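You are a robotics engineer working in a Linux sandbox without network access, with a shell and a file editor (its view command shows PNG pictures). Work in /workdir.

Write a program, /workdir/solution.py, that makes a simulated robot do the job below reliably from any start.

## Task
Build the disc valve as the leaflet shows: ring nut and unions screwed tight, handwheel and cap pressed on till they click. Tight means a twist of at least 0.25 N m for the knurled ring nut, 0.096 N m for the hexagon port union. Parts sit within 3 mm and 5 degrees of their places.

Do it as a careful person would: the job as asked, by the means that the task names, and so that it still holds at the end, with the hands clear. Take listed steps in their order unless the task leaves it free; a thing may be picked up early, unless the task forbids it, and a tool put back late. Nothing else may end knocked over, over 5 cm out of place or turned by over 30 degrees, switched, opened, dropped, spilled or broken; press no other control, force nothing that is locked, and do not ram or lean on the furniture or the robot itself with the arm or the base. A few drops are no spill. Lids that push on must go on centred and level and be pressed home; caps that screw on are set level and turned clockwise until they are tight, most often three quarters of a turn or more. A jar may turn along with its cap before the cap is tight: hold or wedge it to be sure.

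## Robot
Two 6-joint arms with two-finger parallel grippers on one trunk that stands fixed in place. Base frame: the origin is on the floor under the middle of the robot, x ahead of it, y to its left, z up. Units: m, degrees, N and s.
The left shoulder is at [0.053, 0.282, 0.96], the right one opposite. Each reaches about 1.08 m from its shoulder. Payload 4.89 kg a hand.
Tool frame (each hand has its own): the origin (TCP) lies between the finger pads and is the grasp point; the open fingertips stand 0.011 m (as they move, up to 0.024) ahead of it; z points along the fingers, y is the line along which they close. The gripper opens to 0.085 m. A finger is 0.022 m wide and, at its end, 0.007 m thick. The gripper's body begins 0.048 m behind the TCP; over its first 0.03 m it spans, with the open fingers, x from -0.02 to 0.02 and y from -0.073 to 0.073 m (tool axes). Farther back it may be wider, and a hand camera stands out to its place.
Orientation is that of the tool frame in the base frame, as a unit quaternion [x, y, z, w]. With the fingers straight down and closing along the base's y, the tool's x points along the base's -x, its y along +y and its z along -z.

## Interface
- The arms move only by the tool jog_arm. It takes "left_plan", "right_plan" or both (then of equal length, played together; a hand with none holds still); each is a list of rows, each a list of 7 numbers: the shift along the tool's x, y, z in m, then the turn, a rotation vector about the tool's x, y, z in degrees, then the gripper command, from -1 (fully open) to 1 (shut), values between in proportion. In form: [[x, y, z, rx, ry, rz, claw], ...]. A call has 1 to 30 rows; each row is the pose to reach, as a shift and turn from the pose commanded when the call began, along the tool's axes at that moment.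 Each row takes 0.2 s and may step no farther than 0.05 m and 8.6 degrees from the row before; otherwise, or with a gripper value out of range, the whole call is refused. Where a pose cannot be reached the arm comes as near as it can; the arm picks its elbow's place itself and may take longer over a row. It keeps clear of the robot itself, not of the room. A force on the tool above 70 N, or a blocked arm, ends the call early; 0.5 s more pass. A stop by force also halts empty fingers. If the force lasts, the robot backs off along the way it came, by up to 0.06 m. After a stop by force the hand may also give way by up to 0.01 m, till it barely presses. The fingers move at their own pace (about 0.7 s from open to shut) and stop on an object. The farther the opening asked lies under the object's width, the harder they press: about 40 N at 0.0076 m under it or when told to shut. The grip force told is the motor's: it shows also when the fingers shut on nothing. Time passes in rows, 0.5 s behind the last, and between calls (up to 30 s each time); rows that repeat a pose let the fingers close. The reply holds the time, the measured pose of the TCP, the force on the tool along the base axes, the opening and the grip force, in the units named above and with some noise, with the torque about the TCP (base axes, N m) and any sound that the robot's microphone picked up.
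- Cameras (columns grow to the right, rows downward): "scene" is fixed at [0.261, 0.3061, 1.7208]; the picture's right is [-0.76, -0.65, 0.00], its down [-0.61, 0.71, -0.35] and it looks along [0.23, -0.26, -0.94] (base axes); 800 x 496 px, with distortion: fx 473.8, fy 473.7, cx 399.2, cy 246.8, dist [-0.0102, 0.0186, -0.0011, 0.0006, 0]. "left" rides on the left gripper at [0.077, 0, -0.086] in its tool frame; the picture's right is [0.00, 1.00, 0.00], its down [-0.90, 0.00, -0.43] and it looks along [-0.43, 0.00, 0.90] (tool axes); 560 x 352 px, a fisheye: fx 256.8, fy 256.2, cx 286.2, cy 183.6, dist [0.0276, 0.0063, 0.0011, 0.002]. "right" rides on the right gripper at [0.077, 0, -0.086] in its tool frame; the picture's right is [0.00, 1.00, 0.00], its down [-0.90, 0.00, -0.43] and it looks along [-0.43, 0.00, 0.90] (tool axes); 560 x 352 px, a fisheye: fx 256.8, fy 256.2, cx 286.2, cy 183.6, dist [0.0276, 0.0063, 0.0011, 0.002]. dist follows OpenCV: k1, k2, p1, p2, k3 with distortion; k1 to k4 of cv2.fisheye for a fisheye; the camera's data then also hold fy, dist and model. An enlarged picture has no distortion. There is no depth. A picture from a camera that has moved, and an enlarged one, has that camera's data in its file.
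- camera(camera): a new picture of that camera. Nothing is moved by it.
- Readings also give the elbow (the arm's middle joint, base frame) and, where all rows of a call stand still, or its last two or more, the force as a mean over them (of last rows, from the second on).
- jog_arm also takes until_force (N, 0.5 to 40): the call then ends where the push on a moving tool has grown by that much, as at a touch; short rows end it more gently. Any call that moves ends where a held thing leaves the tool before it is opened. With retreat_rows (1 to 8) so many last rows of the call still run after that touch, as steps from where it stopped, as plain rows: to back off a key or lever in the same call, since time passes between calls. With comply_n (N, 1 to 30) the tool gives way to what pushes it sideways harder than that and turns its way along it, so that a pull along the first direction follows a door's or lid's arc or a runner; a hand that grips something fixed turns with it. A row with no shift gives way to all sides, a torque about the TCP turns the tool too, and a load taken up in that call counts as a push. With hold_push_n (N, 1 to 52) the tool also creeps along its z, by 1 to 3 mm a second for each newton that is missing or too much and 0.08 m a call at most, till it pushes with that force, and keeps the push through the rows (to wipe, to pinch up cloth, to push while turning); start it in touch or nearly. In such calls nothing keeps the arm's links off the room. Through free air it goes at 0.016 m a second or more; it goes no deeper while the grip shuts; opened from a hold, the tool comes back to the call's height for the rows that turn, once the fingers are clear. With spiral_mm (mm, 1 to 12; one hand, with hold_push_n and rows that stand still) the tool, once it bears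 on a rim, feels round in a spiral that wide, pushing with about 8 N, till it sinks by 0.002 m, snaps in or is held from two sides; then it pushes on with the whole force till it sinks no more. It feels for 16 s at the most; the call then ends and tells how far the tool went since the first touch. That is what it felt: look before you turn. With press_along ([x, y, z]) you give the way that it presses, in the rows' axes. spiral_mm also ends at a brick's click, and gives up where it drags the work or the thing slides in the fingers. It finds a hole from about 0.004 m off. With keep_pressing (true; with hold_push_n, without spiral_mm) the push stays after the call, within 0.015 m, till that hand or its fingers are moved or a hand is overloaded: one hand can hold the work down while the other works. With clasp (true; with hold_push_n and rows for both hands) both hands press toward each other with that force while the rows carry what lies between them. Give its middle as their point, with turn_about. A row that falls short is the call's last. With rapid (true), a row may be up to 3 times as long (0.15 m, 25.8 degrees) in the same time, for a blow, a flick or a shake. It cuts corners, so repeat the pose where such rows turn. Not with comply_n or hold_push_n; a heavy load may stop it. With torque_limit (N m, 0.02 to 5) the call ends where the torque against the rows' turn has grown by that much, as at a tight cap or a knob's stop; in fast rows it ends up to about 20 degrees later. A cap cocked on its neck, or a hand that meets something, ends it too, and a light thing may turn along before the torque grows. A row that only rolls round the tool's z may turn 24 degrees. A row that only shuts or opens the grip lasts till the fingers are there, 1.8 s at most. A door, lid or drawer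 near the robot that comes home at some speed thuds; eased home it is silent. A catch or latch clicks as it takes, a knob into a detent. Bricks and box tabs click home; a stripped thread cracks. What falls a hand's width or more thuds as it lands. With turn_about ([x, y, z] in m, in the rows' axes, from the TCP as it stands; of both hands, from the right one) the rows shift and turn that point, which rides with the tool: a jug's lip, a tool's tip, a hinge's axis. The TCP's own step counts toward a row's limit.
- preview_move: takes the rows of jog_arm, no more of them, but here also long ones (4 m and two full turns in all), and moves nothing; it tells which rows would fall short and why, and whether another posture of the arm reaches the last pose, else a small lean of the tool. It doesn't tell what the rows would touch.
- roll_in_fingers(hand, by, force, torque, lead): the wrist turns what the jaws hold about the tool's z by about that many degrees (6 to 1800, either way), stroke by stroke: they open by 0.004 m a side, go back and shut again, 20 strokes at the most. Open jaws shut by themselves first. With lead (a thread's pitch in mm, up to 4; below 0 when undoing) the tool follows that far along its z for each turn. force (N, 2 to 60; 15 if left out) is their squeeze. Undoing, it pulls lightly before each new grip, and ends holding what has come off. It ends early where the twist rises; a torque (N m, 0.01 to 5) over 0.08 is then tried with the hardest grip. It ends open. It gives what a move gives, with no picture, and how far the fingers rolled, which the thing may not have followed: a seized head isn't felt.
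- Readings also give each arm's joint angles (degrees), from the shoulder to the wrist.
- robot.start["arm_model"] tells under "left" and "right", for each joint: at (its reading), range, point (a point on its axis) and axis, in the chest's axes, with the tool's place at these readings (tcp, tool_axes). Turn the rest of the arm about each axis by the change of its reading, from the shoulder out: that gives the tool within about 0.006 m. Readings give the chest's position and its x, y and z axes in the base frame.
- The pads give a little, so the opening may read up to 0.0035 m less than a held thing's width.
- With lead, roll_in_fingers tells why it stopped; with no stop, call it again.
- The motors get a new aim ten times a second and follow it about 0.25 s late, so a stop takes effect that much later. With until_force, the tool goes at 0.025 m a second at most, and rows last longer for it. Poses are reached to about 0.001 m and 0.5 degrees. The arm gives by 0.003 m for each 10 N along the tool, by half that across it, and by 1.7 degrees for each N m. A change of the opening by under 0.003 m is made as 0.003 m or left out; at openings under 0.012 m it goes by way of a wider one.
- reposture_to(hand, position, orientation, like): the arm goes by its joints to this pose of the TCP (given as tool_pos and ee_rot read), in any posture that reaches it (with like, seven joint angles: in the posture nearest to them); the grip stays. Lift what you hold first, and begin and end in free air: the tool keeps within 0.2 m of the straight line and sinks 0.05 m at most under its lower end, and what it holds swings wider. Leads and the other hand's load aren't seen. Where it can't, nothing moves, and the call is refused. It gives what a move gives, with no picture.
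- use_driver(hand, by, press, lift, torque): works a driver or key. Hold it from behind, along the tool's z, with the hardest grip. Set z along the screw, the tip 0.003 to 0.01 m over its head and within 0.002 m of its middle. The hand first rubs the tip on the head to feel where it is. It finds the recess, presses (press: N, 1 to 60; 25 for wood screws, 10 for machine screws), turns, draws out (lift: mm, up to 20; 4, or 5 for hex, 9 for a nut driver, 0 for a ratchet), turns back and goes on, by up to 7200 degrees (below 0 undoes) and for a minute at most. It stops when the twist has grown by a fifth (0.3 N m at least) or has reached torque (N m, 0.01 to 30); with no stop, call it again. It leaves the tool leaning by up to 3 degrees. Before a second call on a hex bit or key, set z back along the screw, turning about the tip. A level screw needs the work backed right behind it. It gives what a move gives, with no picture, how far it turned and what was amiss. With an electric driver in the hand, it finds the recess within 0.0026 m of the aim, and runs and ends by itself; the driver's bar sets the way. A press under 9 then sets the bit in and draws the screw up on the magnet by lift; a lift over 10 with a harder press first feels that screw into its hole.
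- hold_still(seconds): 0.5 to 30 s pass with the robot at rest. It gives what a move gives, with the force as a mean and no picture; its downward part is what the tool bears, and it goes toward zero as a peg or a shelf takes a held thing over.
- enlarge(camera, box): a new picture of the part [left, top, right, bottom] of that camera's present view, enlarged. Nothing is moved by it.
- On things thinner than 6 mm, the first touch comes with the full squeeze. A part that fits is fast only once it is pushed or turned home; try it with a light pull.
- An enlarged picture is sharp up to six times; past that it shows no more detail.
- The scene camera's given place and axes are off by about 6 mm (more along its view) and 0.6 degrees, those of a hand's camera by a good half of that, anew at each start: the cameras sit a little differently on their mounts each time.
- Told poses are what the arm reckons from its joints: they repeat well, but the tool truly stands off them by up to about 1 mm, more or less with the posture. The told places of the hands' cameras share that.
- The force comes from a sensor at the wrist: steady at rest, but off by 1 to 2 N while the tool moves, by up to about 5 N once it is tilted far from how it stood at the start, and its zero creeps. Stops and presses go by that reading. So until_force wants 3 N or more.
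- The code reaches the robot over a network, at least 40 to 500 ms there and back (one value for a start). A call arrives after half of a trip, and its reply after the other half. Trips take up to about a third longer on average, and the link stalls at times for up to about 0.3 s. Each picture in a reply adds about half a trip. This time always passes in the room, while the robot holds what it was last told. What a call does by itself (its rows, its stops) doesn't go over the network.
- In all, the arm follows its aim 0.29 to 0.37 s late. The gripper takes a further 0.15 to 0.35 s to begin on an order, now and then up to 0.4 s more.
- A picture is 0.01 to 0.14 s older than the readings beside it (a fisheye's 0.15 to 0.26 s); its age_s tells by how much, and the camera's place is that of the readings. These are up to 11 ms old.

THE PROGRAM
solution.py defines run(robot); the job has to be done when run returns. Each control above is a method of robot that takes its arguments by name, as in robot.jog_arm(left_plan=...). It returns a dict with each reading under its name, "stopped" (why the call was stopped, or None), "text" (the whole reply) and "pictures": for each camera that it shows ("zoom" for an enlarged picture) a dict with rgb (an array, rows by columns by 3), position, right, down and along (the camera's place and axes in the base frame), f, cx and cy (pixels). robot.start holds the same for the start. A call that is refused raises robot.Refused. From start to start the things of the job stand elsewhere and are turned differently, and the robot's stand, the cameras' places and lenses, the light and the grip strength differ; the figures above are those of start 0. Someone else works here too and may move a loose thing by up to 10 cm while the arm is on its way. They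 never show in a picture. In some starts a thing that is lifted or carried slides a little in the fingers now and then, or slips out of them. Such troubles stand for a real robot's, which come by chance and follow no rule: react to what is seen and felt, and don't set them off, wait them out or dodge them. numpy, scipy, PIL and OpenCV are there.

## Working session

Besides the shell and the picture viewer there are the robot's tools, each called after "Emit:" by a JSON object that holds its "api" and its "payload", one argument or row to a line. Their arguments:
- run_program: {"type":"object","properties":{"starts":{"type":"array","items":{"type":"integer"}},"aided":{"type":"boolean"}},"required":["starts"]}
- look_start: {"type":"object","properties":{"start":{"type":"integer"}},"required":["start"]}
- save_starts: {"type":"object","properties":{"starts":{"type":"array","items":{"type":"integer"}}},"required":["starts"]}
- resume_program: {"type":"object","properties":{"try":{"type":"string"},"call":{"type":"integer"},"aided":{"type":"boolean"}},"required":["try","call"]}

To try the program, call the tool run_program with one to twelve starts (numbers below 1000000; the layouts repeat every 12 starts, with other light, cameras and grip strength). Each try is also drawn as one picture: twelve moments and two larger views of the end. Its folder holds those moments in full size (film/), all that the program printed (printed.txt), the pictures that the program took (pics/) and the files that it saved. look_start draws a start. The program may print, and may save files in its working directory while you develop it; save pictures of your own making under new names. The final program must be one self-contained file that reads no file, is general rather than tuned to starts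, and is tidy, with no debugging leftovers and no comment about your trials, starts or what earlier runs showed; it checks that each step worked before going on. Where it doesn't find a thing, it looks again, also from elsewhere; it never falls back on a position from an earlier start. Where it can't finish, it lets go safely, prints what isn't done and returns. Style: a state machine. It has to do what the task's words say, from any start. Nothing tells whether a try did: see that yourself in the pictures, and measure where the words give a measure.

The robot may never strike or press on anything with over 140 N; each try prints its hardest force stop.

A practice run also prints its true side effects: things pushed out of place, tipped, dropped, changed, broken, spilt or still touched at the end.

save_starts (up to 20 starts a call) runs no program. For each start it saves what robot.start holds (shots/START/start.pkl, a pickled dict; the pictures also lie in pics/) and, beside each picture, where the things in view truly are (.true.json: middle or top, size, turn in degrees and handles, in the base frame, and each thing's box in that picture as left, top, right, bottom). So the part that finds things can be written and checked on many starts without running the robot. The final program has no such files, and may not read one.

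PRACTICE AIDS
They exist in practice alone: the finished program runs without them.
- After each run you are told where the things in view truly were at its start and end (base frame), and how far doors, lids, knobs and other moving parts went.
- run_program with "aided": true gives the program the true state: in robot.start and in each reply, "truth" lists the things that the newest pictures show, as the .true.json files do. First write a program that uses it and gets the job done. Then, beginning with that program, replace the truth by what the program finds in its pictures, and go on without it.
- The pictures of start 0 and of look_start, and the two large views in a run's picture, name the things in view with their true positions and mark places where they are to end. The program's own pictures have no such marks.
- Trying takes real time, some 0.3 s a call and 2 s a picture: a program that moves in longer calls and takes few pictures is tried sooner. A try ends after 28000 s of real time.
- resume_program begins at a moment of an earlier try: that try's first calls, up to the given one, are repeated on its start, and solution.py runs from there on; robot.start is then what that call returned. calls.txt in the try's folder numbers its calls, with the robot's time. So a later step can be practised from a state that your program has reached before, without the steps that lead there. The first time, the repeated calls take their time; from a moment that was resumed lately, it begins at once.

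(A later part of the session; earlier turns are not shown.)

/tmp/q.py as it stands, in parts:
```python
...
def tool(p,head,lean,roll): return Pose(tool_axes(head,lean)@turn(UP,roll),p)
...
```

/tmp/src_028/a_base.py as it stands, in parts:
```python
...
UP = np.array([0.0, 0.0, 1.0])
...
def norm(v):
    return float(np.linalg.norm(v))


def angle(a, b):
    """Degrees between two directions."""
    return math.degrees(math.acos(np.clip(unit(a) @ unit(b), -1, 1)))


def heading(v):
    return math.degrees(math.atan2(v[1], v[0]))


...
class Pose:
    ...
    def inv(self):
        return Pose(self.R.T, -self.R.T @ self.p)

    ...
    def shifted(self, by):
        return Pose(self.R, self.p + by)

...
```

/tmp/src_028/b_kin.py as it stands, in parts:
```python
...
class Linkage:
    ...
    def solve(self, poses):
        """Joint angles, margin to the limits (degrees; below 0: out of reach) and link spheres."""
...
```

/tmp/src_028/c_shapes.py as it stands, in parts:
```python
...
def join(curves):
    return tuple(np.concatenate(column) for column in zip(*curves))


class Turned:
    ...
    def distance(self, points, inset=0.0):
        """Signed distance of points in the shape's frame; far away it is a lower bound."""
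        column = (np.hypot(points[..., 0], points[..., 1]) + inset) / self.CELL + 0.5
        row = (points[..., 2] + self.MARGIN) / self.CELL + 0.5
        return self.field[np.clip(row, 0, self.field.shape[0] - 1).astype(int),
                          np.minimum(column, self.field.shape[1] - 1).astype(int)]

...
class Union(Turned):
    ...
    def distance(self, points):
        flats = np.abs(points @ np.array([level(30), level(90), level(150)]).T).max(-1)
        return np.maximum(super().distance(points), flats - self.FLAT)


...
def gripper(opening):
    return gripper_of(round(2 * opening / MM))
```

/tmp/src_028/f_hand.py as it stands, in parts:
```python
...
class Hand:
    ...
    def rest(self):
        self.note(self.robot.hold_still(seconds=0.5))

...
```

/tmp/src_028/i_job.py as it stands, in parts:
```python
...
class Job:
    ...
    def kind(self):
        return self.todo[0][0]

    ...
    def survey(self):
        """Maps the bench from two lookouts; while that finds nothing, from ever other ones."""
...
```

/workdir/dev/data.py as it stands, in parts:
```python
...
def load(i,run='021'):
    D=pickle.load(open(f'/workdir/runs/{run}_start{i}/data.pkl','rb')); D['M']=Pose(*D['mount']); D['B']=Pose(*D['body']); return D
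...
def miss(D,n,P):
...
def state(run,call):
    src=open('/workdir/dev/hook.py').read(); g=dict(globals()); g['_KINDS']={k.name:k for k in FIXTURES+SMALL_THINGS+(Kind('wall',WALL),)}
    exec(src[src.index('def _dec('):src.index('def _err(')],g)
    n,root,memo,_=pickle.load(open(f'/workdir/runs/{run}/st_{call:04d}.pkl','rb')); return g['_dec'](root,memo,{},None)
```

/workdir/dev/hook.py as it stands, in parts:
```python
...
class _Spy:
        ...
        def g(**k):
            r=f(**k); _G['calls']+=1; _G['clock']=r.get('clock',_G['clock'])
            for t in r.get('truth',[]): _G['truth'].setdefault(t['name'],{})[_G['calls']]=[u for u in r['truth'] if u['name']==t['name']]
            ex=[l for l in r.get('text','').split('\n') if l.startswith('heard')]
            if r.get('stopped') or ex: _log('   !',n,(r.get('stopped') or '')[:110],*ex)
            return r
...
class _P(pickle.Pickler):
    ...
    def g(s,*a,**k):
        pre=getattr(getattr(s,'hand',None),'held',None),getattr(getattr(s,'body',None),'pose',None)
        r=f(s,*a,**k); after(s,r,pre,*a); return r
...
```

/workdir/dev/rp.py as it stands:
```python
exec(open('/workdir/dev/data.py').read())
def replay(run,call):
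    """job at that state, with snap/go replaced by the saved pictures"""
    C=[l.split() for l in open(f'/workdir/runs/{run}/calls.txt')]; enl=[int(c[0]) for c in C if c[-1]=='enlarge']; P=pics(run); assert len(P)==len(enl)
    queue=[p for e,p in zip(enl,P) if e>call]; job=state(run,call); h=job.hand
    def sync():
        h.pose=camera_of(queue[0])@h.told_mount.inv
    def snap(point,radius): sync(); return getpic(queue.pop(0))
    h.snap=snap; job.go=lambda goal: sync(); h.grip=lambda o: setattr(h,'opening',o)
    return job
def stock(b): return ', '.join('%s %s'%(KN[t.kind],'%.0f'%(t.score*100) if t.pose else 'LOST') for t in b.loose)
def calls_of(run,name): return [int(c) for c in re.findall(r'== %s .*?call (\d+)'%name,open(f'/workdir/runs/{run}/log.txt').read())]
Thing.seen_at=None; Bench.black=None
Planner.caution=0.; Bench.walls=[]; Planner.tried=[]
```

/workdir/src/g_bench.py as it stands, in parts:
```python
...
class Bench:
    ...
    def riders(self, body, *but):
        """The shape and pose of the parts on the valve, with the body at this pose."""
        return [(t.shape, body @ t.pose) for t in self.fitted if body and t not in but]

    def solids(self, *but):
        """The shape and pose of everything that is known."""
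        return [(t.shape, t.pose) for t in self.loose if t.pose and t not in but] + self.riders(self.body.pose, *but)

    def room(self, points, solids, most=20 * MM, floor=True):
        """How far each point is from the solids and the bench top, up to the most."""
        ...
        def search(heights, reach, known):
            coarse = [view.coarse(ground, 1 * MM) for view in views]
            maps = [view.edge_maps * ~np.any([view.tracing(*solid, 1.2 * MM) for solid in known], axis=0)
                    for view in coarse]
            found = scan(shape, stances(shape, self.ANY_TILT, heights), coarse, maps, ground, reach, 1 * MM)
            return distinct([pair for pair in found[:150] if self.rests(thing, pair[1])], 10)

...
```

```bash
cd /workdir; cat > /tmp/q1.py <<'E'
exec(open('/workdir/dev/rp.py').read())
print(calls_of('028_start54','pick'),calls_of('028_start54','set_down'),calls_of('028_start54','recover'))
for call in (212,232):
    job=state('028_start54',call); h=job.hand; b=job.bench; g=job.grasp
    print(call,h.side,'pose',h.pose.p*1000,'lean',angle(h.pose.z,-UP),'yaw',h.yaw,'grasp',g.tool.p*1000,g.width,g.opening, 'hover',g.hover.p*1000)
    m=gripper(h.opening)
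    for t in b.loose:
        if t.pose:
            d=t.shape.distance(t.pose.inv@(h.pose@m.skin))
            if d.min()<0.03: print('  ',t.kind.name,'%.1f'%(d.min()*1000),m.skin[d.argmin()]*1000)
    for sh,p in b.riders(b.body.pose):
        d=sh.distance(p.inv@(h.pose@m.skin)); print('   rider %.1f'%(d.min()*1000))
    print('  table',((h.pose@m.skin)[:,2].min()-b.top)*1000)
    j,mar,c,r=h.linkage.solve([h.pose]); print('  joints',j,mar)
    print('  links',(b.room(c[0],b.solids()+b.walls,0.3)-r)*1000)
    print('  robot',(b.room(c[0],job.planner.robot,0.3,floor=False)-r)*1000)
E
python3 /tmp/q1.py; cat runs/028_start54/printed.txt | cut -c1-250 | tail -30; grep -n "call 20[48]" -A12 runs/028_start54/log.txt | cut -c1-250 | head -60
```

```text
[31, 50, 69, 88, 107, 192, 208, 229, 249, 268, 283, 394, 410, 433, 456, 471, 558, 589] [197, 254, 273, 399, 438, 461] [212, 232, 378, 416, 439]
212 left pose [463.  216.7 781.9] lean 39.988338691518265 yaw 2.358466777230987 grasp [462.735  216.4639 767.1955] 0.019600000000000003 0.033600000000000005 hover [462.735  216.4639 803.1955]
   gauge case 25.2 [-11.     -24.25    23.3887]
   small board 12.6 [ 11.     -31.25    16.8887]
   plug gauge 26.5 [-11.      31.25    16.8887]
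   port union 10.0 [ 11.     -16.75    23.3887]
   rider 39.9
   rider 39.9
   rider 39.9
   rider 39.7
   rider 39.9
  table 16.712390479271534
  joints [[ 15.9266  38.0564 148.4613 225.031  101.7186  14.1341]] [15.5387]
  links [157.8507 205.658  238.     238.     238.     238.     238.     238.     232.     232.     232.     252.     252.     252.     252.     252.     252.     246.8035 203.5204 160.2373 116.9541 114.9541
 114.9541 114.9541 114.9541 102.5006 127.4017 144.6476 160.7395 181.3796 156.6324 133.3769 112.2175]
  robot [ 88.     135.8074 183.6147 231.4221 238.     238.     238.     238.     232.     232.     232.     252.     252.     252.     252.     252.     242.3906 200.885  160.2137 120.9803  84.4683  86.3446
  77.0592  68.573   61.0697  42.857   79.6585 117.4853 155.7727 164.141  158.2883 156.7481 159.6172]
232 left pose [462.9 216.4 781.8] lean 39.771377978813995 yaw -177.7868869320505 grasp [462.8886 216.4891 767.1329] 0.019600000000000003 0.033600000000000005 hover [462.8886 216.4891 803.1329]
   gauge case 25.2 [11.     24.25   23.3887]
   small board 12.2 [-11.      31.25    16.8887]
   plug gauge 26.7 [ 11.     -24.25    23.3887]
   port union 10.2 [-11.     -16.75    23.3887]
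   rider 39.9
   rider 39.9
   rider 39.9
   rider 39.7
   rider 39.9
  table 16.614738607228617
  joints [[  15.8347   37.8718  148.4765  224.6972  101.4705 -165.9737]] [9.0263]
  links [157.8507 205.7784 238.     238.     238.     238.     238.     238.     232.     232.     232.     252.     252.     252.     252.     252.     252.     247.5592 204.2616 160.964  117.6665 115.6665
 115.6665 115.6665 115.6665 103.2579 128.0692 145.4581 161.5624 182.2155 157.4474 134.1593 112.9497]
  robot [ 88.     135.9277 183.8554 231.7831 238.     238.     238.     238.     232.     232.     232.     252.     252.     252.     252.     252.     242.9846 201.4886 160.8287 121.6075  85.1028  86.9462
  77.7392  69.3216  61.8717  43.6818  80.4429 118.2452 156.5179 164.943  159.002  157.3557 160.1071]
pick: the fingers met something above the port union
pick: the fingers met something above the port union
inspect: the port union is not where it was
place: the port union has left the fingers
set_down: the port union has left the fingers
The valve is built.
clock 1411.5 calls 617 real 5084 rss 492
127: 406.9 == inspect port union call 204 real 1009 rss 365
128- 411.3     close 0.48 f049 moved [ -2.   -5.6 -10.4] tilt 90 foot -0.7  true d[ 0.1 -0.   0.4] tilt 90
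129- 411.3     plan w20+14 lean 40 rest tilt 0
130: 411.3 == pick port union call 208 real 1020 rss 365
131- 421.6     pick 0.59 [ 0.4 -0.5  0.3] f050
132- 424.6    ! jog_arm stopped in row 10 (left hand): the force on the tool changed by as much as was asked; the commanded pose now l
133- 424.6     feel True [ 0.3  0.2 14.7] F [ 0.3 -0.1  1.9]
134- 424.6 TROUBLE the fingers met something above the port union
135- 424.6 == recover port union call 212 real 1032 rss 365
136- 427.5 == survey port union call 214 real 1035 rss 365
137- 441.9     stock eaflet 67, e body 72, e case 87,  board 73,  board 49, dwheel 62,  gauge 45,  gauge 33, cap 58,  union 29,  union 29
138- 441.9     f051
139- 441.9 == inspect port union call 225 real 1063 rss 492
140- 450.0     close 0.51 f052 moved [ 0.6  1.7 -0.2] tilt 90 foot -0.8  true d[ 0.2 -0.1  0.3] tilt 90
141- 450.0     plan w20+14 lean 40 rest tilt 0
142- 450.0 == pick port union call 229 real 1077 rss 492
```

```bash
cd /workdir; python3 - <<'E'
import re,glob
for f in sorted(glob.glob('runs/02[2-8]_start*/log.txt')):
    st=None
    for l in open(f):
        m=re.search(r'== (\w+) (.*) call (\d+)',l)
        if m: st=m.groups()
        m=re.search(r'feel True \[(.*?)\] F \[(.*?)\]',l)
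        if m:
            d=[float(x) for x in m.group(1).split()]
            if d[2]>(5.2 if st[0] in('press','line_up') else 3.6): print(f[5:-8],st,d,m.group(2))
E
cat > /tmp/q1.py <<'E'
exec(open('/workdir/dev/rp.py').read())
for call in (197,254):
    job=state('028_start54',call); h=job.hand; b=job.bench; g=job.grasp
    tool=(job.rest@h.held.inv).shifted(.009*UP)
    print(call,h.side,'pose',tool.p*1000,'lean',angle(tool.z,-UP),'yaw',heading(tool.R[:,1])-90,h.opening)
    m=gripper(h.opening)
    for t in b.loose:
        if t.pose:
            d=t.shape.distance(t.pose.inv@(tool@m.skin))
            if d.min()<0.03: print('  ',t.kind.name,'%.1f'%(d.min()*1000),m.skin[d.argmin()]*1000)
    print('  table',((tool@m.skin)[:,2].min()-b.top)*1000)
    j,mar,c,r=h.linkage.solve([tool]); print('  joints',j,mar)
E
python3 /tmp/q1.py
```

```text
022_start0 ('place', 'bearing', '94') [0.3, -0.4, 34.6] -1.1 -0.5 -0.3
022_start0 ('tighten', 'ring nut', '180') [0.3, -0.4, 4.1] -1.3 -0.5  0.4
022_start0 ('pick', 'port union', '384') [0.1, 0.2, 11.8] -0.6 -0.5  0.5
022_start0 ('place', 'cap', '619') [-0.6, 0.1, 4.3] -2.   0.6 -0.7
022_start1 ('set_down', 'bonnet', '93') [0.2, -0.3, 3.8] -1.2  3.4  0.8
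022_start1 ('tighten', 'ring nut', '185') [-0.1, 0.1, 3.9]  0.2 -0.2  0.5
024_start15 ('place', 'bonnet', '93') [0.0, 0.2, 4.4] -0.2 -0.5 -1.3
024_start15 ('line_up', 'ring nut', '160') [-0.7, 0.4, 5.3]  0.3  0.5 -2. 
024_start15 ('set_down', 'port union', '236') [0.1, -0.2, 12.9] 0.8 0.  0.3
024_start23 ('place', 'spindle', '55') [-0.1, 0.2, 4.8] 0.5 0.1 0.4
026_start15 ('place', 'bonnet', '148') [0.1, 0.3, 4.7] -0.3 -0.3 -1.4
026_start15 ('place', 'bonnet', '154') [0.0, 0.2, 5.3] -0.9 -0.6 -0.4
026_start15 ('line_up', 'ring nut', '221') [0.2, -0.1, 5.3]  0.   0.3 -1.4
026_start30 ('set_down', 'port union', '201') [0.6, -0.1, 9.2] -0.5 -1.2  0.6
026_start30 ('pick', 'port union', '212') [-0.0, 0.4, 12.5]  1.3 -0.3  1.9
028_start46 ('place', 'bonnet', '139') [0.3, -0.4, 5.5] -0.3 -0.5 -1. 
028_start48 ('give_up', 'port union', '489') [-0.1, -0.2, 3.8] -0.6  0.   1.7
028_start54 ('set_down', 'port union', '197') [1.2, 0.0, 10.8]  0.4 -0.2  1. 
028_start54 ('pick', 'port union', '208') [0.3, 0.2, 14.7]  0.3 -0.1  1.9
028_start54 ('pick', 'port union', '229') [0.0, -0.1, 14.7] 0.6 0.2 2.3
028_start54 ('set_down', 'port union', '254') [-0.2, -0.3, 11.6]  0.1 -0.1  0.1
197 left pose [477.4695 218.0475 776.5796] lean 0.22821188167417925 yaw -249.5048510804169 0.0271
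   gauge case 20.9 [ 11.     -28.      11.9408]
   small board 12.1 [11.     28.     17.4408]
   plug gauge 7.3 [-15.     -44.6042 -34.0017]
  table 12.396103058230468
  joints [[  8.9919  20.4232 129.4905 149.6899  89.9652 119.4839]] [34.5095]
254 left pose [483.0931 221.666  775.3137] lean 0.2562696492654913 yaw 81.78293073820956 0.0269
   gauge case 12.2 [ 11.     -28.      11.9408]
   small board 23.0 [11.     28.     17.4408]
   plug gauge 16.7 [-20.     -25.6557 -39.0176]
  table 11.118937587796808
  joints [[  8.4881  20.9499 128.9219 149.6309  90.086   90.2681]] [35.0781]
```

```bash
cd /workdir; cat dev/mont.py; python3 dev/mont.py 500 1500 028/54:51 52 57 58
```

```text
import sys,cv2,numpy as np
# mont.py h width run/start:n ...
h,W=int(sys.argv[1]),int(sys.argv[2]); rows=[[]]; x=0
for a in sys.argv[3:]:
    if ':' in a: run,n=a.split(':'); run=run.replace('/','_start')
    else: n=a
    im=cv2.imread('runs/%s/f%03d.jpg'%(run,int(n))); im=cv2.resize(im,(round(im.shape[1]*h/im.shape[0]),h),interpolation=cv2.INTER_AREA)
    cv2.putText(im,a,(5,h-8),0,.7,(0,255,255),2)
    if x+im.shape[1]>W: rows.append([]); x=0
    rows[-1].append(im); x+=im.shape[1]
rows=[np.hstack(r) for r in rows if r]; w=max(r.shape[1] for r in rows)
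cv2.imwrite('/tmp/m.jpg',np.vstack([np.pad(r,((0,0),(0,w-r.shape[1]),(0,0))) for r in rows]),[1,88])
```

View /tmp/m.jpg

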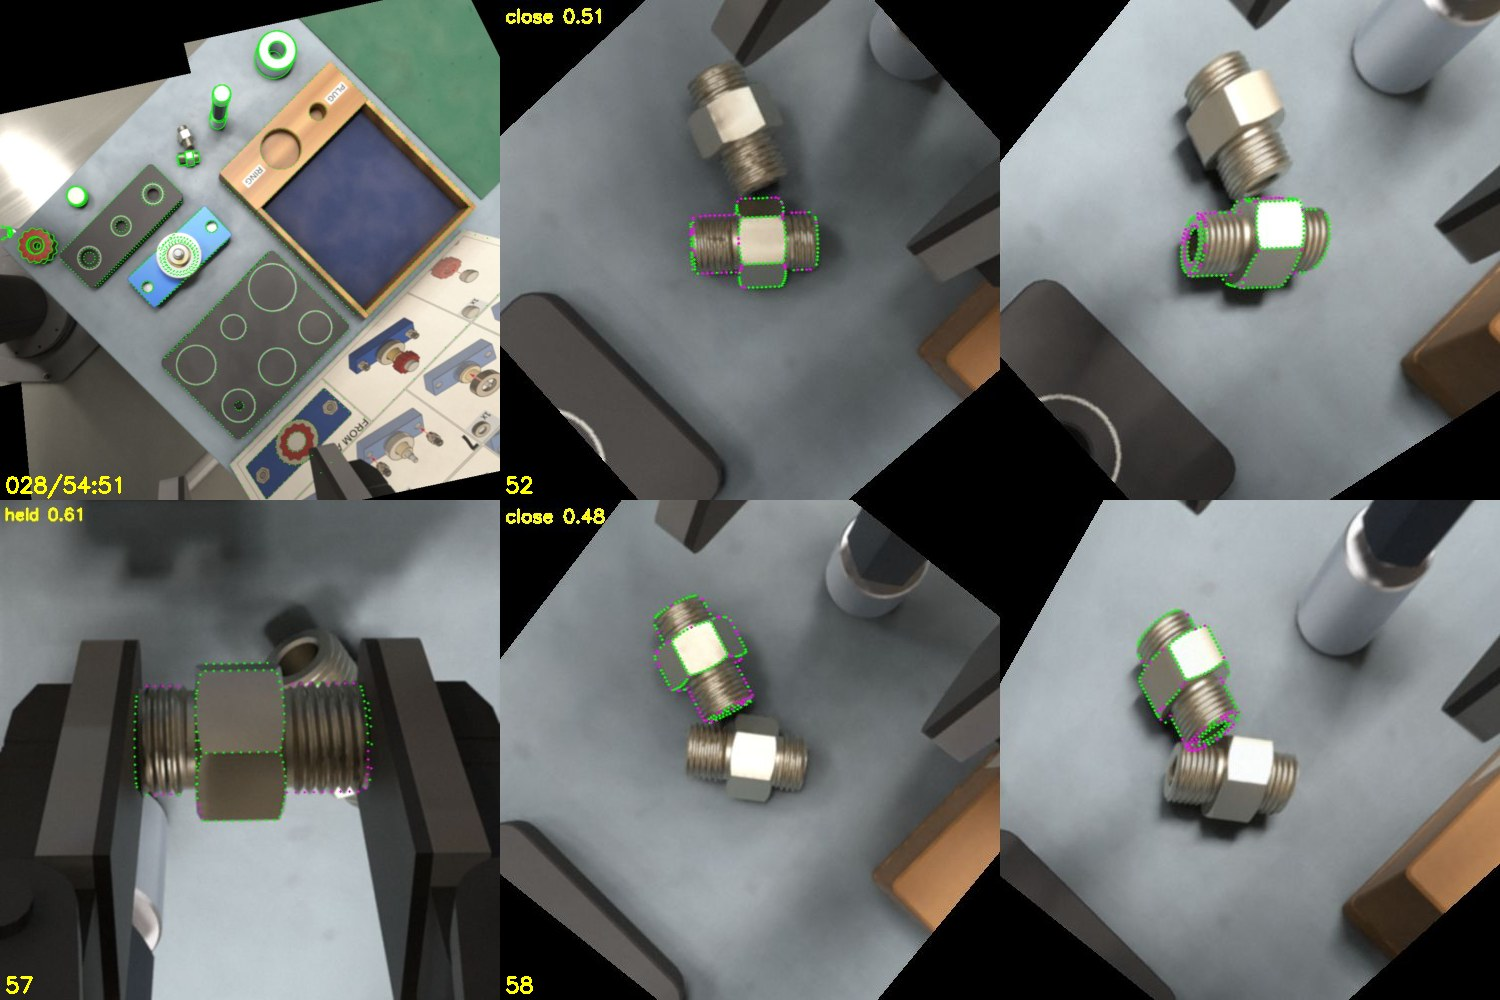

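```bash
cd /workdir; ls runs/028_start54/pics | head -30; ls runs/028_start54/pics | wc -l; ls runs/028_start54/st* | head -5; cat dev/lib.py dev/two.sh; python3 -c "
import json;d=json.load(open('runs/028_start54/pics/'+sorted(__import__('os').listdir('runs/028_start54/pics'))[20]));print(str(d)[:1500])"; grep -c "is not where it was" runs/02[3-8]*/printed.txt | grep -v ":0"
```

```text
000_left.json
000_left.png
000_right.json
000_right.png
000_scene.json
000_scene.png
003_scene.json
003_scene.png
007_zoom.json
007_zoom.png
011_zoom.json
011_zoom.png
014_zoom.json
014_zoom.png
016_zoom.json
016_zoom.png
019_zoom.json
019_zoom.png
022_zoom.json
022_zoom.png
024_zoom.json
024_zoom.png
025_zoom.json
025_zoom.png
026_zoom.json
026_zoom.png
027_zoom.json
027_zoom.png
030_zoom.json
030_zoom.png
382
runs/028_start54/st_0017.pkl
runs/028_start54/st_0027.pkl
runs/028_start54/st_0031.pkl
runs/028_start54/st_0036.pkl
runs/028_start54/st_0043.pkl
import glob,pickle,sys,time,json
exec(''.join(open(f).read() for f in sorted(glob.glob('/workdir/src/*.py'))))
sys.path.insert(0,'/workdir/dev')
np.set_printoptions(precision=4,suppress=True,linewidth=200)
def told(s): return Pose(Rotation.from_matrix(np.stack([s['right'],s['down'],s['along']],1)).as_matrix(),s['position'])
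def mkview(s,cam,bl=()): return View(s['rgb'],s['f'],(s['cx'],s['cy']),cam,bl)
def draw(view,shape,pose,scale=1,im=None,text=None):
    if im is None: im=cv2.resize(np.ascontiguousarray(view.rgb[...,::-1]).clip(0,255).astype(np.uint8),None,fx=scale,fy=scale,interpolation=cv2.INTER_CUBIC)
    pts,n=view.visible_edges(shape,pose,())
    if len(pts):
        _,w=view.match(pts,n,1.5); px=view.project(pts)
        for p,k in zip(px,w):
            cv2.circle(im,tuple(np.round(((p+.5)*scale-.5)*16).astype(int)),14,(0,255,0) if k>0.3 else (255,0,255),-1,cv2.LINE_AA,4)
    if text: cv2.putText(im,text,(5,20),0,.6,(0,255,255),2)
    return im
#!/bin/bash
export OMP_NUM_THREADS=1 OPENBLAS_NUM_THREADS=1
timeout 570 python3 $1 ${2:-0,1,2,3,4,5} ${@:4} > /tmp/a.txt 2>&1 &
timeout 570 python3 $1 ${3:-6,7,8,9,10,11} ${@:4} > /tmp/b.txt 2>&1; wait; cat /tmp/a.txt /tmp/b.txt
{'position': [0.4867, 0.0571, 1.286], 'right': [0.9776, 0.2102, -0.0039], 'down': [0.2035, -0.9415, 0.2684], 'along': [0.0527, -0.2631, -0.9633], 'f': 811.4, 'cx': -88.4, 'cy': 350.0, 'age_s': 0.186}
runs/023_start4/printed.txt:1
runs/024_start15/printed.txt:5
runs/024_start25/printed.txt:2
runs/024_start26/printed.txt:3
runs/026_start15/printed.txt:1
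runs/026_start17/printed.txt:1
runs/026_start29/printed.txt:1
runs/026_start30/printed.txt:1
runs/027_start48/printed.txt:5
runs/028_start46/printed.txt:18
runs/028_start51/printed.txt:2
runs/028_start54/printed.txt:1
runs/028_start56/printed.txt:1
```

```bash
cd /workdir; cat > dev/b1.py <<'E'
exec(open('/workdir/dev/rp.py').read())
runs=sorted(r.split('/')[-1] for r in glob.glob('/workdir/runs/02[678]_start*') if not r.endswith('t53'))
for i in map(int,sys.argv[1].split(',')):
  for run in runs[i::int(sys.argv[2]) if len(sys.argv)>2 else 2]:
    n=int(run.split('start')[1]); D=load(n%12); call=calls_of(run,'survey')[0]
    job=replay(run,call); b=job.bench; b.decoys=[]; t0=time.time(); job.survey()
    out=[]
    for t in b.loose:
        k=KN[t.kind]
        if k in('leaflet','body','case','big','small'): continue
        if not t.pose: out.append(k+' LOST'); continue
        e=miss(D,k,t.pose)
        if e[0]>6 or k=='union': out.append('%s %.0f(%.0fmm)'%(k,t.score*100,e[0]))
    print(run,n%12,'body %.1f'%miss(D,'body',b.body.pose)[0],', '.join(out),'%.0fs'%(time.time()-t0),flush=True)
E
dev/two.sh dev/b1.py 0 1
```

```text
026_start12 0 body 1.0 union 38(3mm), union 37(1mm) 9s
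026_start17 5 body 0.6 union 39(3mm), union 32(4mm) 15s
026_start29 5 body 0.9 union 52(1mm), union 41(1mm) 9s
026_start32 8 body 0.7 union 35(4mm), union 27(2mm) 9s
027_start40 4 body 0.8 union 45(1mm), union 34(4mm) 8s
027_start42 6 body 0.5 union 39(3mm), union 30(3mm) 9s
027_start44 8 body 0.7 union 33(4mm), union 32(4mm) 9s
027_start46 10 body 0.9 union 37(3mm), union 32(2mm) 9s
027_start48 0 body 0.5 union 43(1mm), union 29(8mm) 8s
028_start46 10 body 0.9 union 37(4mm), union 32(2mm) 9s
028_start51 3 body 0.5 union 45(1mm), union 35(17mm) 9s
028_start54 6 body 0.6 union 37(2mm), union 29(4mm) 9s
028_start56 8 body 0.7 union 45(1mm), union 34(4mm) 10s
028_start61 1 body 0.5 union 47(1mm), union 37(4mm) 14s
026_start15 3 body 0.8 union 43(1mm), union 23(88mm) 9s
026_start25 1 body 1.0 union 46(1mm), union 32(7mm) 15s
026_start30 6 body 1.4 union 36(3mm), union 31(4mm) 9s
026_start35 11 body 1.0 union 51(1mm), union 47(2mm) 8s
027_start41 5 body 1.0 union 55(1mm), union 32(4mm) 8s
027_start43 7 body 0.7 cap LOST, union 46(2mm), union 43(1mm) 12s
027_start45 9 body 0.2 union 39(1mm), union 35(7mm) 14s
027_start47 11 body 0.8 union 53(1mm), union 50(1mm) 9s
027_start50 2 body 0.7 union 42(1mm), union 32(5mm) 10s
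028_start48 0 body 0.3 union 36(3mm), union 30(7mm) 9s
028_start52 4 body 0.8 union 42(1mm), union 35(4mm) 10s
028_start55 7 body 0.7 union 46(1mm), union 42(1mm) 13s
028_start57 9 body 1.1 union 36(2mm), union 35(8mm) 14s
```

```bash
cd /workdir; grep -n "stock" -A1 runs/028_start54/log.txt | cut -c1-200 | head -20;  sed -n '/== inspect port union call 188/,+14p' runs/028_start54/log.txt | cut -c1-200; python3 dev/mont.py 700 1500 028/54:7 51
```

```text
2:   9.2     stock eaflet 71, e body 61, e case 78,  board 69,  board 59, dwheel LOST, bonnet LOST,  gauge LOST, ng nut LOST, seat LOST, pindle LOST, earing LOST,  gauge LOST, cap LOST,  union LOST,  
3-   9.2     f001
--
13:  54.4     stock eaflet 69, e body 71, e case 87,  board 69,  board 48, dwheel 61, bonnet 54,  gauge 51, ng nut 80, seat 61, pindle 47, earing 51,  gauge 35, cap 57,  union 31,  union 29
14-  54.4     f007
--
137: 441.9     stock eaflet 67, e body 72, e case 87,  board 73,  board 49, dwheel 62,  gauge 45,  gauge 33, cap 58,  union 29,  union 29
138- 441.9     f051
--
149: 480.9     stock eaflet 67, e body 72, e case 87,  board 74,  board 50, dwheel 62,  gauge 45,  gauge 34, cap 56,  union 29,  union 37
150- 480.9     f054
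--
233: 883.3     stock eaflet 66, e body 71, e case 88,  board 73,  board 49, dwheel 59,  gauge 45,  gauge 39, cap 56,  union 38
234- 883.3     f080
--
257: 973.0     stock eaflet 65, e body 74, e case 90,  board 74,  board 49, dwheel 61,  gauge 46,  gauge 37, cap 55,  union 33
258- 973.0     f086
--
271:1032.4     stock eaflet 64, e body 72, e case 89,  board 74,  board 49, dwheel 61,  gauge 48,  gauge 37, cap 57,  union 49
272-1032.4     f089
 368.9 == inspect port union call 188 real 951 rss 365
 374.2     close 0.49 f046 moved [1.2 2.  0.2] tilt 90 foot -0.2  true d[ 0.5 -0.4 -0.3] tilt 90
 374.2     plan w27+14 lean 0 rest tilt 90
 374.2 == pick port union call 192 real 964 rss 365
 384.9     pick 0.55 [-0.2  0.1  0. ] f047
 388.3     feel False [0.2 0.2 0.7] F [-0.1  0.3  0.7]
 389.6 == set_down port union call 197 real 977 rss 365
 399.9     held True 0.62 f048 [-0.9  0.1  2.8] 0.6 deg w 26.9  true d[-0.5  1.5 -1.3] tilt 90
 403.7    ! jog_arm stopped in row 3 (left hand): the force on the tool changed by as much as was asked; the commanded pose now li
 403.7     feel True [ 1.2  0.  10.8] F [ 0.4 -0.2  1. ]
 406.9 == inspect port union call 204 real 1009 rss 365
 411.3     close 0.48 f049 moved [ -2.   -5.6 -10.4] tilt 90 foot -0.7  true d[ 0.1 -0.   0.4] tilt 90
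 411.3     plan w20+14 lean 40 rest tilt 0
 411.3 == pick port union call 208 real 1020 rss 365
 421.6     pick 0.59 [ 0.4 -0.5  0.3] f050
```

View /tmp/m.jpg

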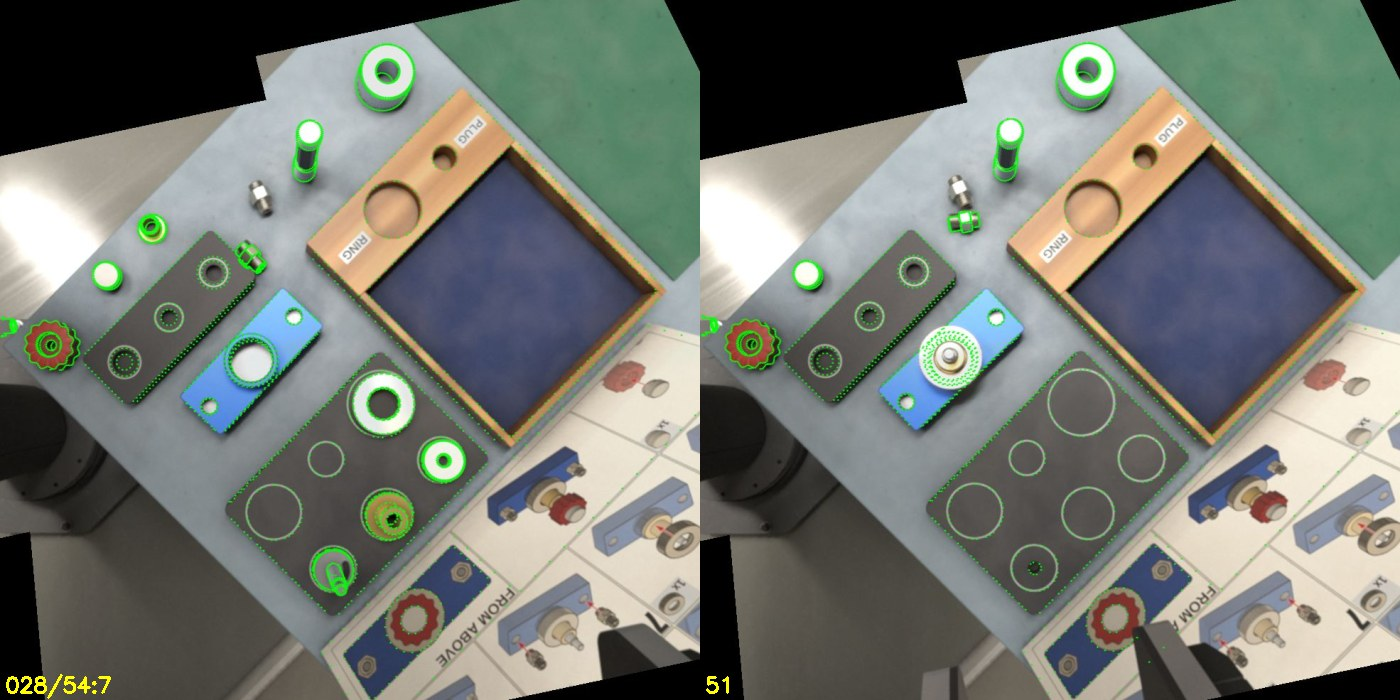

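```bash
cd /workdir; python3 - <<'E'
import re,glob,numpy as np
n=0;bad=[]
S=[]
for f in sorted(glob.glob('runs/02[678]_start*/log.txt')):
    st=None
    for l in open(f):
        m=re.search(r'== (\w+) (.*) call (\d+)',l)
        if m: st=m.groups()
        m=re.search(r'close (\S+) (f\d+) moved \[(.*?)\] tilt (\d+) foot (\S+)\s+true d\[(.*?)\] tilt (\d+)',l)
        if m:
            d=np.array([float(x) for x in m.group(6).split()]); sc=float(m.group(1)); n+=1
            if 'union' in st[1] and np.linalg.norm(d)<5: S.append((int(m.group(7)),sc))
            if np.linalg.norm(d)>1.6 or abs(int(m.group(4))-int(m.group(7)))>4: print(f[5:-8],st[1],st[2],sc,m.group(2),d,m.group(4),m.group(7))
print(n)
print(sorted(s for t,s in S if t>45))
print(sorted(s for t,s in S if t<45))
E
```

```text
026_start12 bearing 65 0.69 f020 [-1.4 -0.2 -0.8] 0 0
026_start15 handwheel 514 0.55 f102 [-111.1  -54.1   18.1] 100 0
026_start15 handwheel 518 0.12 f103 [-111.8  -28.8    8.8] 90 0
026_start15 cap 564 0.57 f113 [299.6 213.1   7.6] 7 0
026_start15 cap 580 0.49 f115 [300.6 212.8  11.4] 180 0
026_start17 ring nut 103 0.58 f032 [ 0.8 -0.7 -1.7] 0 0
026_start17 port union 322 0.1 f070 [ 11.7 -23.4   6.8] 27 90
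026_start25 seat 27 0.67 f008 [-0.4 -0.2  1.6] 0 0
026_start25 port union 252 0.61 f057 [ 0.1 -0.4  1.6] 0 0
026_start29 port union 306 0.17 f069 [110.3 111.8   8.3] 157 90
026_start30 spindle 46 0.57 f014 [0.4 0.2 2.1] 0 0
026_start30 ring nut 103 0.71 f032 [0.7 0.7 1.9] 0 0
026_start30 port union 230 0.45 f052 [ 0.  -0.2  1.9] 90 90
026_start30 port union 249 0.46 f056 [ 0.4 -0.5  1.6] 0 0
026_start30 port union 341 0.1 f074 [-209.4   47.3  -18.8] 0 0
027_start48 seat 54 0.28 f014 [-0.3  1.2  2.3] 23 96
027_start48 seat 70 0.19 f017 [209.3 218.7 -21.4] 58 96
027_start48 seat 86 0.13 f020 [309.2  92.1   9.6] 74 96
027_start48 seat 103 0.12 f023 [336.9  71.3 -16.2] 63 96
027_start48 seat 123 0.17 f025 [240.8 -36.2 -21.4] 63 96
027_start48 seat 149 0.64 f029 [-0.1  0.1 -0.3] 84 96
027_start48 seat 165 0.61 f031 [-0.1  0.1 -0.1] 84 96
027_start48 seat 181 0.62 f033 [ 0.1  0.1 -0.5] 84 96
027_start48 seat 197 0.63 f035 [-0.2  0.2  0.2] 84 96
027_start48 seat 213 0.63 f037 [-0.4  0.2  0.7] 84 96
027_start48 seat 229 0.66 f039 [-0.3  0.3 -0.3] 84 96
027_start48 seat 245 0.64 f041 [-0.3  0.1  0.5] 84 96
027_start48 seat 261 0.6 f043 [-0.2  0.1  0.2] 84 96
027_start48 seat 277 0.66 f045 [-0.2  0.1  0.2] 84 96
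027_start48 seat 293 0.66 f047 [-0.1  0.1 -0.4] 84 96
027_start48 seat 309 0.65 f049 [-0.1  0.  -0.4] 84 96
027_start48 seat 325 0.66 f051 [-0.3  0.2  0.4] 84 96
028_start46 bearing 73 0.14 f022 [14.6 33.8  5.1] 80 0
028_start46 port union 404 0.12 f082 [183.7 201.8 -19.4] 90 0
028_start46 port union 430 0.37 f086 [144.4 236.7 -17.9] 78 0
028_start46 port union 447 0.26 f089 [135.1 164.6   3.7] 90 0
028_start46 port union 465 0.26 f091 [-187.6 -273.3  -11.6] 42 0
028_start46 port union 482 0.14 f094 [260.5 -33.4 -14.7] 81 0
028_start46 port union 498 0.32 f097 [373.2 100.5  -9.5] 37 0
028_start46 port union 514 0.21 f099 [-204.    14.   -23.8] 110 0
028_start46 port union 530 0.22 f102 [2.410e+02 2.595e+02 1.000e-01] 78 0
028_start46 port union 546 0.15 f104 [  35.1 -143.5  -19.8] 102 0
028_start46 port union 562 0.3 f106 [-134.4 -248.7  -20. ] 136 0
028_start46 port union 579 0.17 f109 [135.4 177.6   1. ] 90 0
028_start46 port union 597 0.39 f111 [-188.7 -259.   -12.8] 142 0
028_start46 port union 601 0.0 f112 [-145.7 -277.8  -13.6] 84 0
028_start46 port union 617 0.14 f115 [  93.2 -154.5   -3.9] 104 0
028_start46 port union 643 0.37 f119 [134.9 231.7 -12.3] 89 0
028_start46 port union 660 0.19 f122 [136.4 165.9   3.9] 90 0
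028_start46 port union 678 0.17 f125 [243.1 276.8   5.5] 72 0
028_start46 port union 694 0.18 f127 [264.    7.  -14.3] 75 0
028_start48 port union 204 0.39 f049 [-1.7  1.6  0.8] 80 90
028_start51 port union 214 0.14 f054 [ -40.9 -106.1   16.7] 144 90
028_start54 port union 367 0.44 f078 [-229.5  103.1  -18.2] 46 0
028_start54 port union 372 0.15 f079 [-266.2  138.6  -14.9] 83 0
028_start56 bonnet 91 0.01 f028 [-31.  -36.1   8.4] 96 0
404
[0.39, 0.39, 0.41, 0.42, 0.42, 0.43, 0.43, 0.43, 0.45, 0.45, 0.45, 0.45, 0.46, 0.46, 0.46, 0.46, 0.46, 0.47, 0.47, 0.47, 0.47, 0.47, 0.47, 0.48, 0.48, 0.48, 0.48, 0.48, 0.48, 0.48, 0.48, 0.48, 0.48, 0.48, 0.49, 0.49, 0.49, 0.49, 0.49, 0.49, 0.49, 0.49, 0.49, 0.5, 0.5, 0.5, 0.5, 0.5, 0.5, 0.51, 0.51, 0.51, 0.51, 0.51, 0.51, 0.51, 0.52, 0.52, 0.52, 0.52, 0.52, 0.52, 0.52, 0.52, 0.52, 0.52, 0.53, 0.53, 0.53, 0.53, 0.53, 0.53, 0.54, 0.54, 0.54, 0.54, 0.54, 0.54, 0.55, 0.55, 0.55, 0.56, 0.56, 0.56, 0.56, 0.57, 0.57, 0.57, 0.59, 0.59]
[0.46, 0.48, 0.5, 0.52, 0.52, 0.53, 0.54, 0.56, 0.56, 0.57, 0.58, 0.58, 0.58, 0.58, 0.59, 0.6, 0.6, 0.6, 0.6, 0.6, 0.61, 0.61, 0.61, 0.62, 0.62, 0.62, 0.62, 0.62, 0.62, 0.62, 0.62, 0.62, 0.63, 0.63, 0.63, 0.63, 0.63, 0.63, 0.63, 0.63, 0.64, 0.64, 0.64, 0.64, 0.64, 0.65, 0.66, 0.66, 0.66, 0.67, 0.68, 0.68, 0.68, 0.68, 0.69]
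```

```bash
cd /workdir; python3 dev/mont.py 360 1500 026/15:102 113 115 028/54:78 028/48:49 028/46:111; sed -n '/== inspect handwheel call 514/,$p' runs/026_start15/log.txt | grep -v "bear_down\|  body True" | cut -c1-180 | head -70
```

```text
1057.3 == inspect handwheel call 514 real 1893 rss 443
1061.5     close 0.55 f102 moved [-27.6 -22.4  18.5] tilt 100 foot 20.5  true d[-111.1  -54.1   18.1] tilt 0
1061.5 == inspect handwheel call 518 real 1903 rss 444
1070.4     close 0.12 f103 moved [-0.7 25.3 -9.4] tilt 90 foot 12.3  true d[-111.8  -28.8    8.8] tilt 0
1070.4 TROUBLE the handwheel is not where it was
1070.4 == recover handwheel call 522 real 1917 rss 444
1079.5 == survey handwheel call 524 real 1922 rss 444
1087.4     stock eaflet 60, e body 77, e case 86,  board 77,  board 57, dwheel 75,  gauge 41,  gauge 35, cap 52
1087.4     f104
1087.4 == inspect handwheel call 534 real 1942 rss 444
1098.3     close 0.67 f105 moved [-0.7 -0.2  0.9] tilt 0 foot 15.7  true d[-0.3 -0.8 -0.3] tilt 0
1098.3     plan w42+14 lean 0 fit
1098.3 == pick handwheel call 538 real 1951 rss 444
1100.4     pick 0.85 [0.1 0.  0.1] f106
1103.8     feel False [0.6 0.3 0.5] F [-0.4 -0.4 -0.2]
1105.8 == place handwheel call 542 real 1958 rss 444
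1109.8     held True 0.75 f107 [-0.7 -0.4  0.2] 0.3 deg w 41.8  true d[-0.2 -0.5 -1.1] tilt 0
1114.3     feel False [ 0.2 -0.1  1.8] F [-1.7  1.5  2.8]
1117.0 == check handwheel call 549 real 1976 rss 444
1119.3     part True 0.85 f110 [-0.1 -0.1 73.1] tilt 0.2 spin 15  true d[ 0.  -0.3 -0.9] tilt 0
1119.3 == press handwheel call 552 real 1982 rss 444
1128.1    ! jog_arm stopped in row 4 (right hand): the force on the tool changed by as much as was asked; the commanded pose now l
1128.1     feel True [0.1 0.2 3.6] F [-0.5 -0.7  1.5]
1133.3    ! jog_arm  heard: snap
1136.6     short glide <genexpr> [14.8  0. ]
1137.7 == check handwheel call 561 real 2011 rss 444
1139.3     part True 0.86 f112 [ 0.2  0.3 71.8] tilt 0.1 spin -15  true d[-0.1  0.2 -1.2] tilt 0
1139.3 == inspect cap call 564 real 2016 rss 444
1146.2     close 0.57 f113 moved [ 1.  -1.1  0. ] tilt 7 foot 7.6  true d[299.6 213.1   7.6] tilt 0
1146.2 TROUBLE the cap cannot be grasped where it lies
1146.2 == recover cap call 568 real 2094 rss 463
1179.2 == survey cap call 570 real 2117 rss 463
1188.3     stock eaflet 59, e body 75, e case 84,  board 76,  board 55,  gauge 43,  gauge 42, cap 47
1188.3     f114
1188.3 == inspect cap call 580 real 2138 rss 463
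1196.5     close 0.49 f115 moved [ 2.7 -0.9  3.9] tilt 180 foot 12.3  true d[300.6 212.8  11.4] tilt 0
1196.5 TROUBLE the cap cannot be grasped where it lies
1196.5 == recover cap call 584 real 2154 rss 463
1205.8 == survey cap call 586 real 2162 rss 463
1205.8 TROUBLE there is no free way for the hand
1205.8 == recover cap call 586 real 2162 rss 463
1208.8 == survey cap call 588 real 2165 rss 463
1208.8 TROUBLE there is no free way for the hand
1208.8 == recover cap call 588 real 2165 rss 463
1210.8     short glide <genexpr> [40.1  0. ]
1212.2     short glide <genexpr> [24.7  0.6]
1213.3     short glide <genexpr> [17.7  0.6]
1213.3 == survey cap call 592 real 2169 rss 463
1213.3 TROUBLE there is no free way for the hand
1213.3 == recover cap call 592 real 2169 rss 463
1215.6     short glide <genexpr> [31.2  0.5]
1216.7     short glide <genexpr> [23.8  0.6]
1217.8     short glide <genexpr> [17.1  0.9]
1217.8 == survey cap call 596 real 2173 rss 463
1217.8 TROUBLE there is no free way for the hand
1217.8 == recover cap call 596 real 2173 rss 463
1220.1     short glide <genexpr> [30.9  0.2]
1221.2     short glide <genexpr> [23.6  0.7]
1222.4     short glide <genexpr> [16.9  0.8]
1222.4 == survey cap call 600 real 2178 rss 463
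1222.4 TROUBLE there is no free way for the hand
1222.4 == recover cap call 600 real 2178 rss 463
1224.8 == survey cap call 602 real 2181 rss 463
1236.4     stock eaflet 62, e body 75, e case 83,  board 78,  board 54,  gauge 43,  gauge 39, cap 78
1236.4     f116
1236.4 == inspect cap call 613 real 2206 rss 463
1254.8     close 0.76 f117 moved [ 2.   0.5 -8.8] tilt 0 foot -0.4  true d[ 0.3 -0.2 -1.4] tilt 0
1254.8     plan w24+14 lean 0 fit
1254.8 == pick cap call 618 real 2227 rss 463
1264.2     pick 0.84 [-0.1 -0.1  0.2] f118
```

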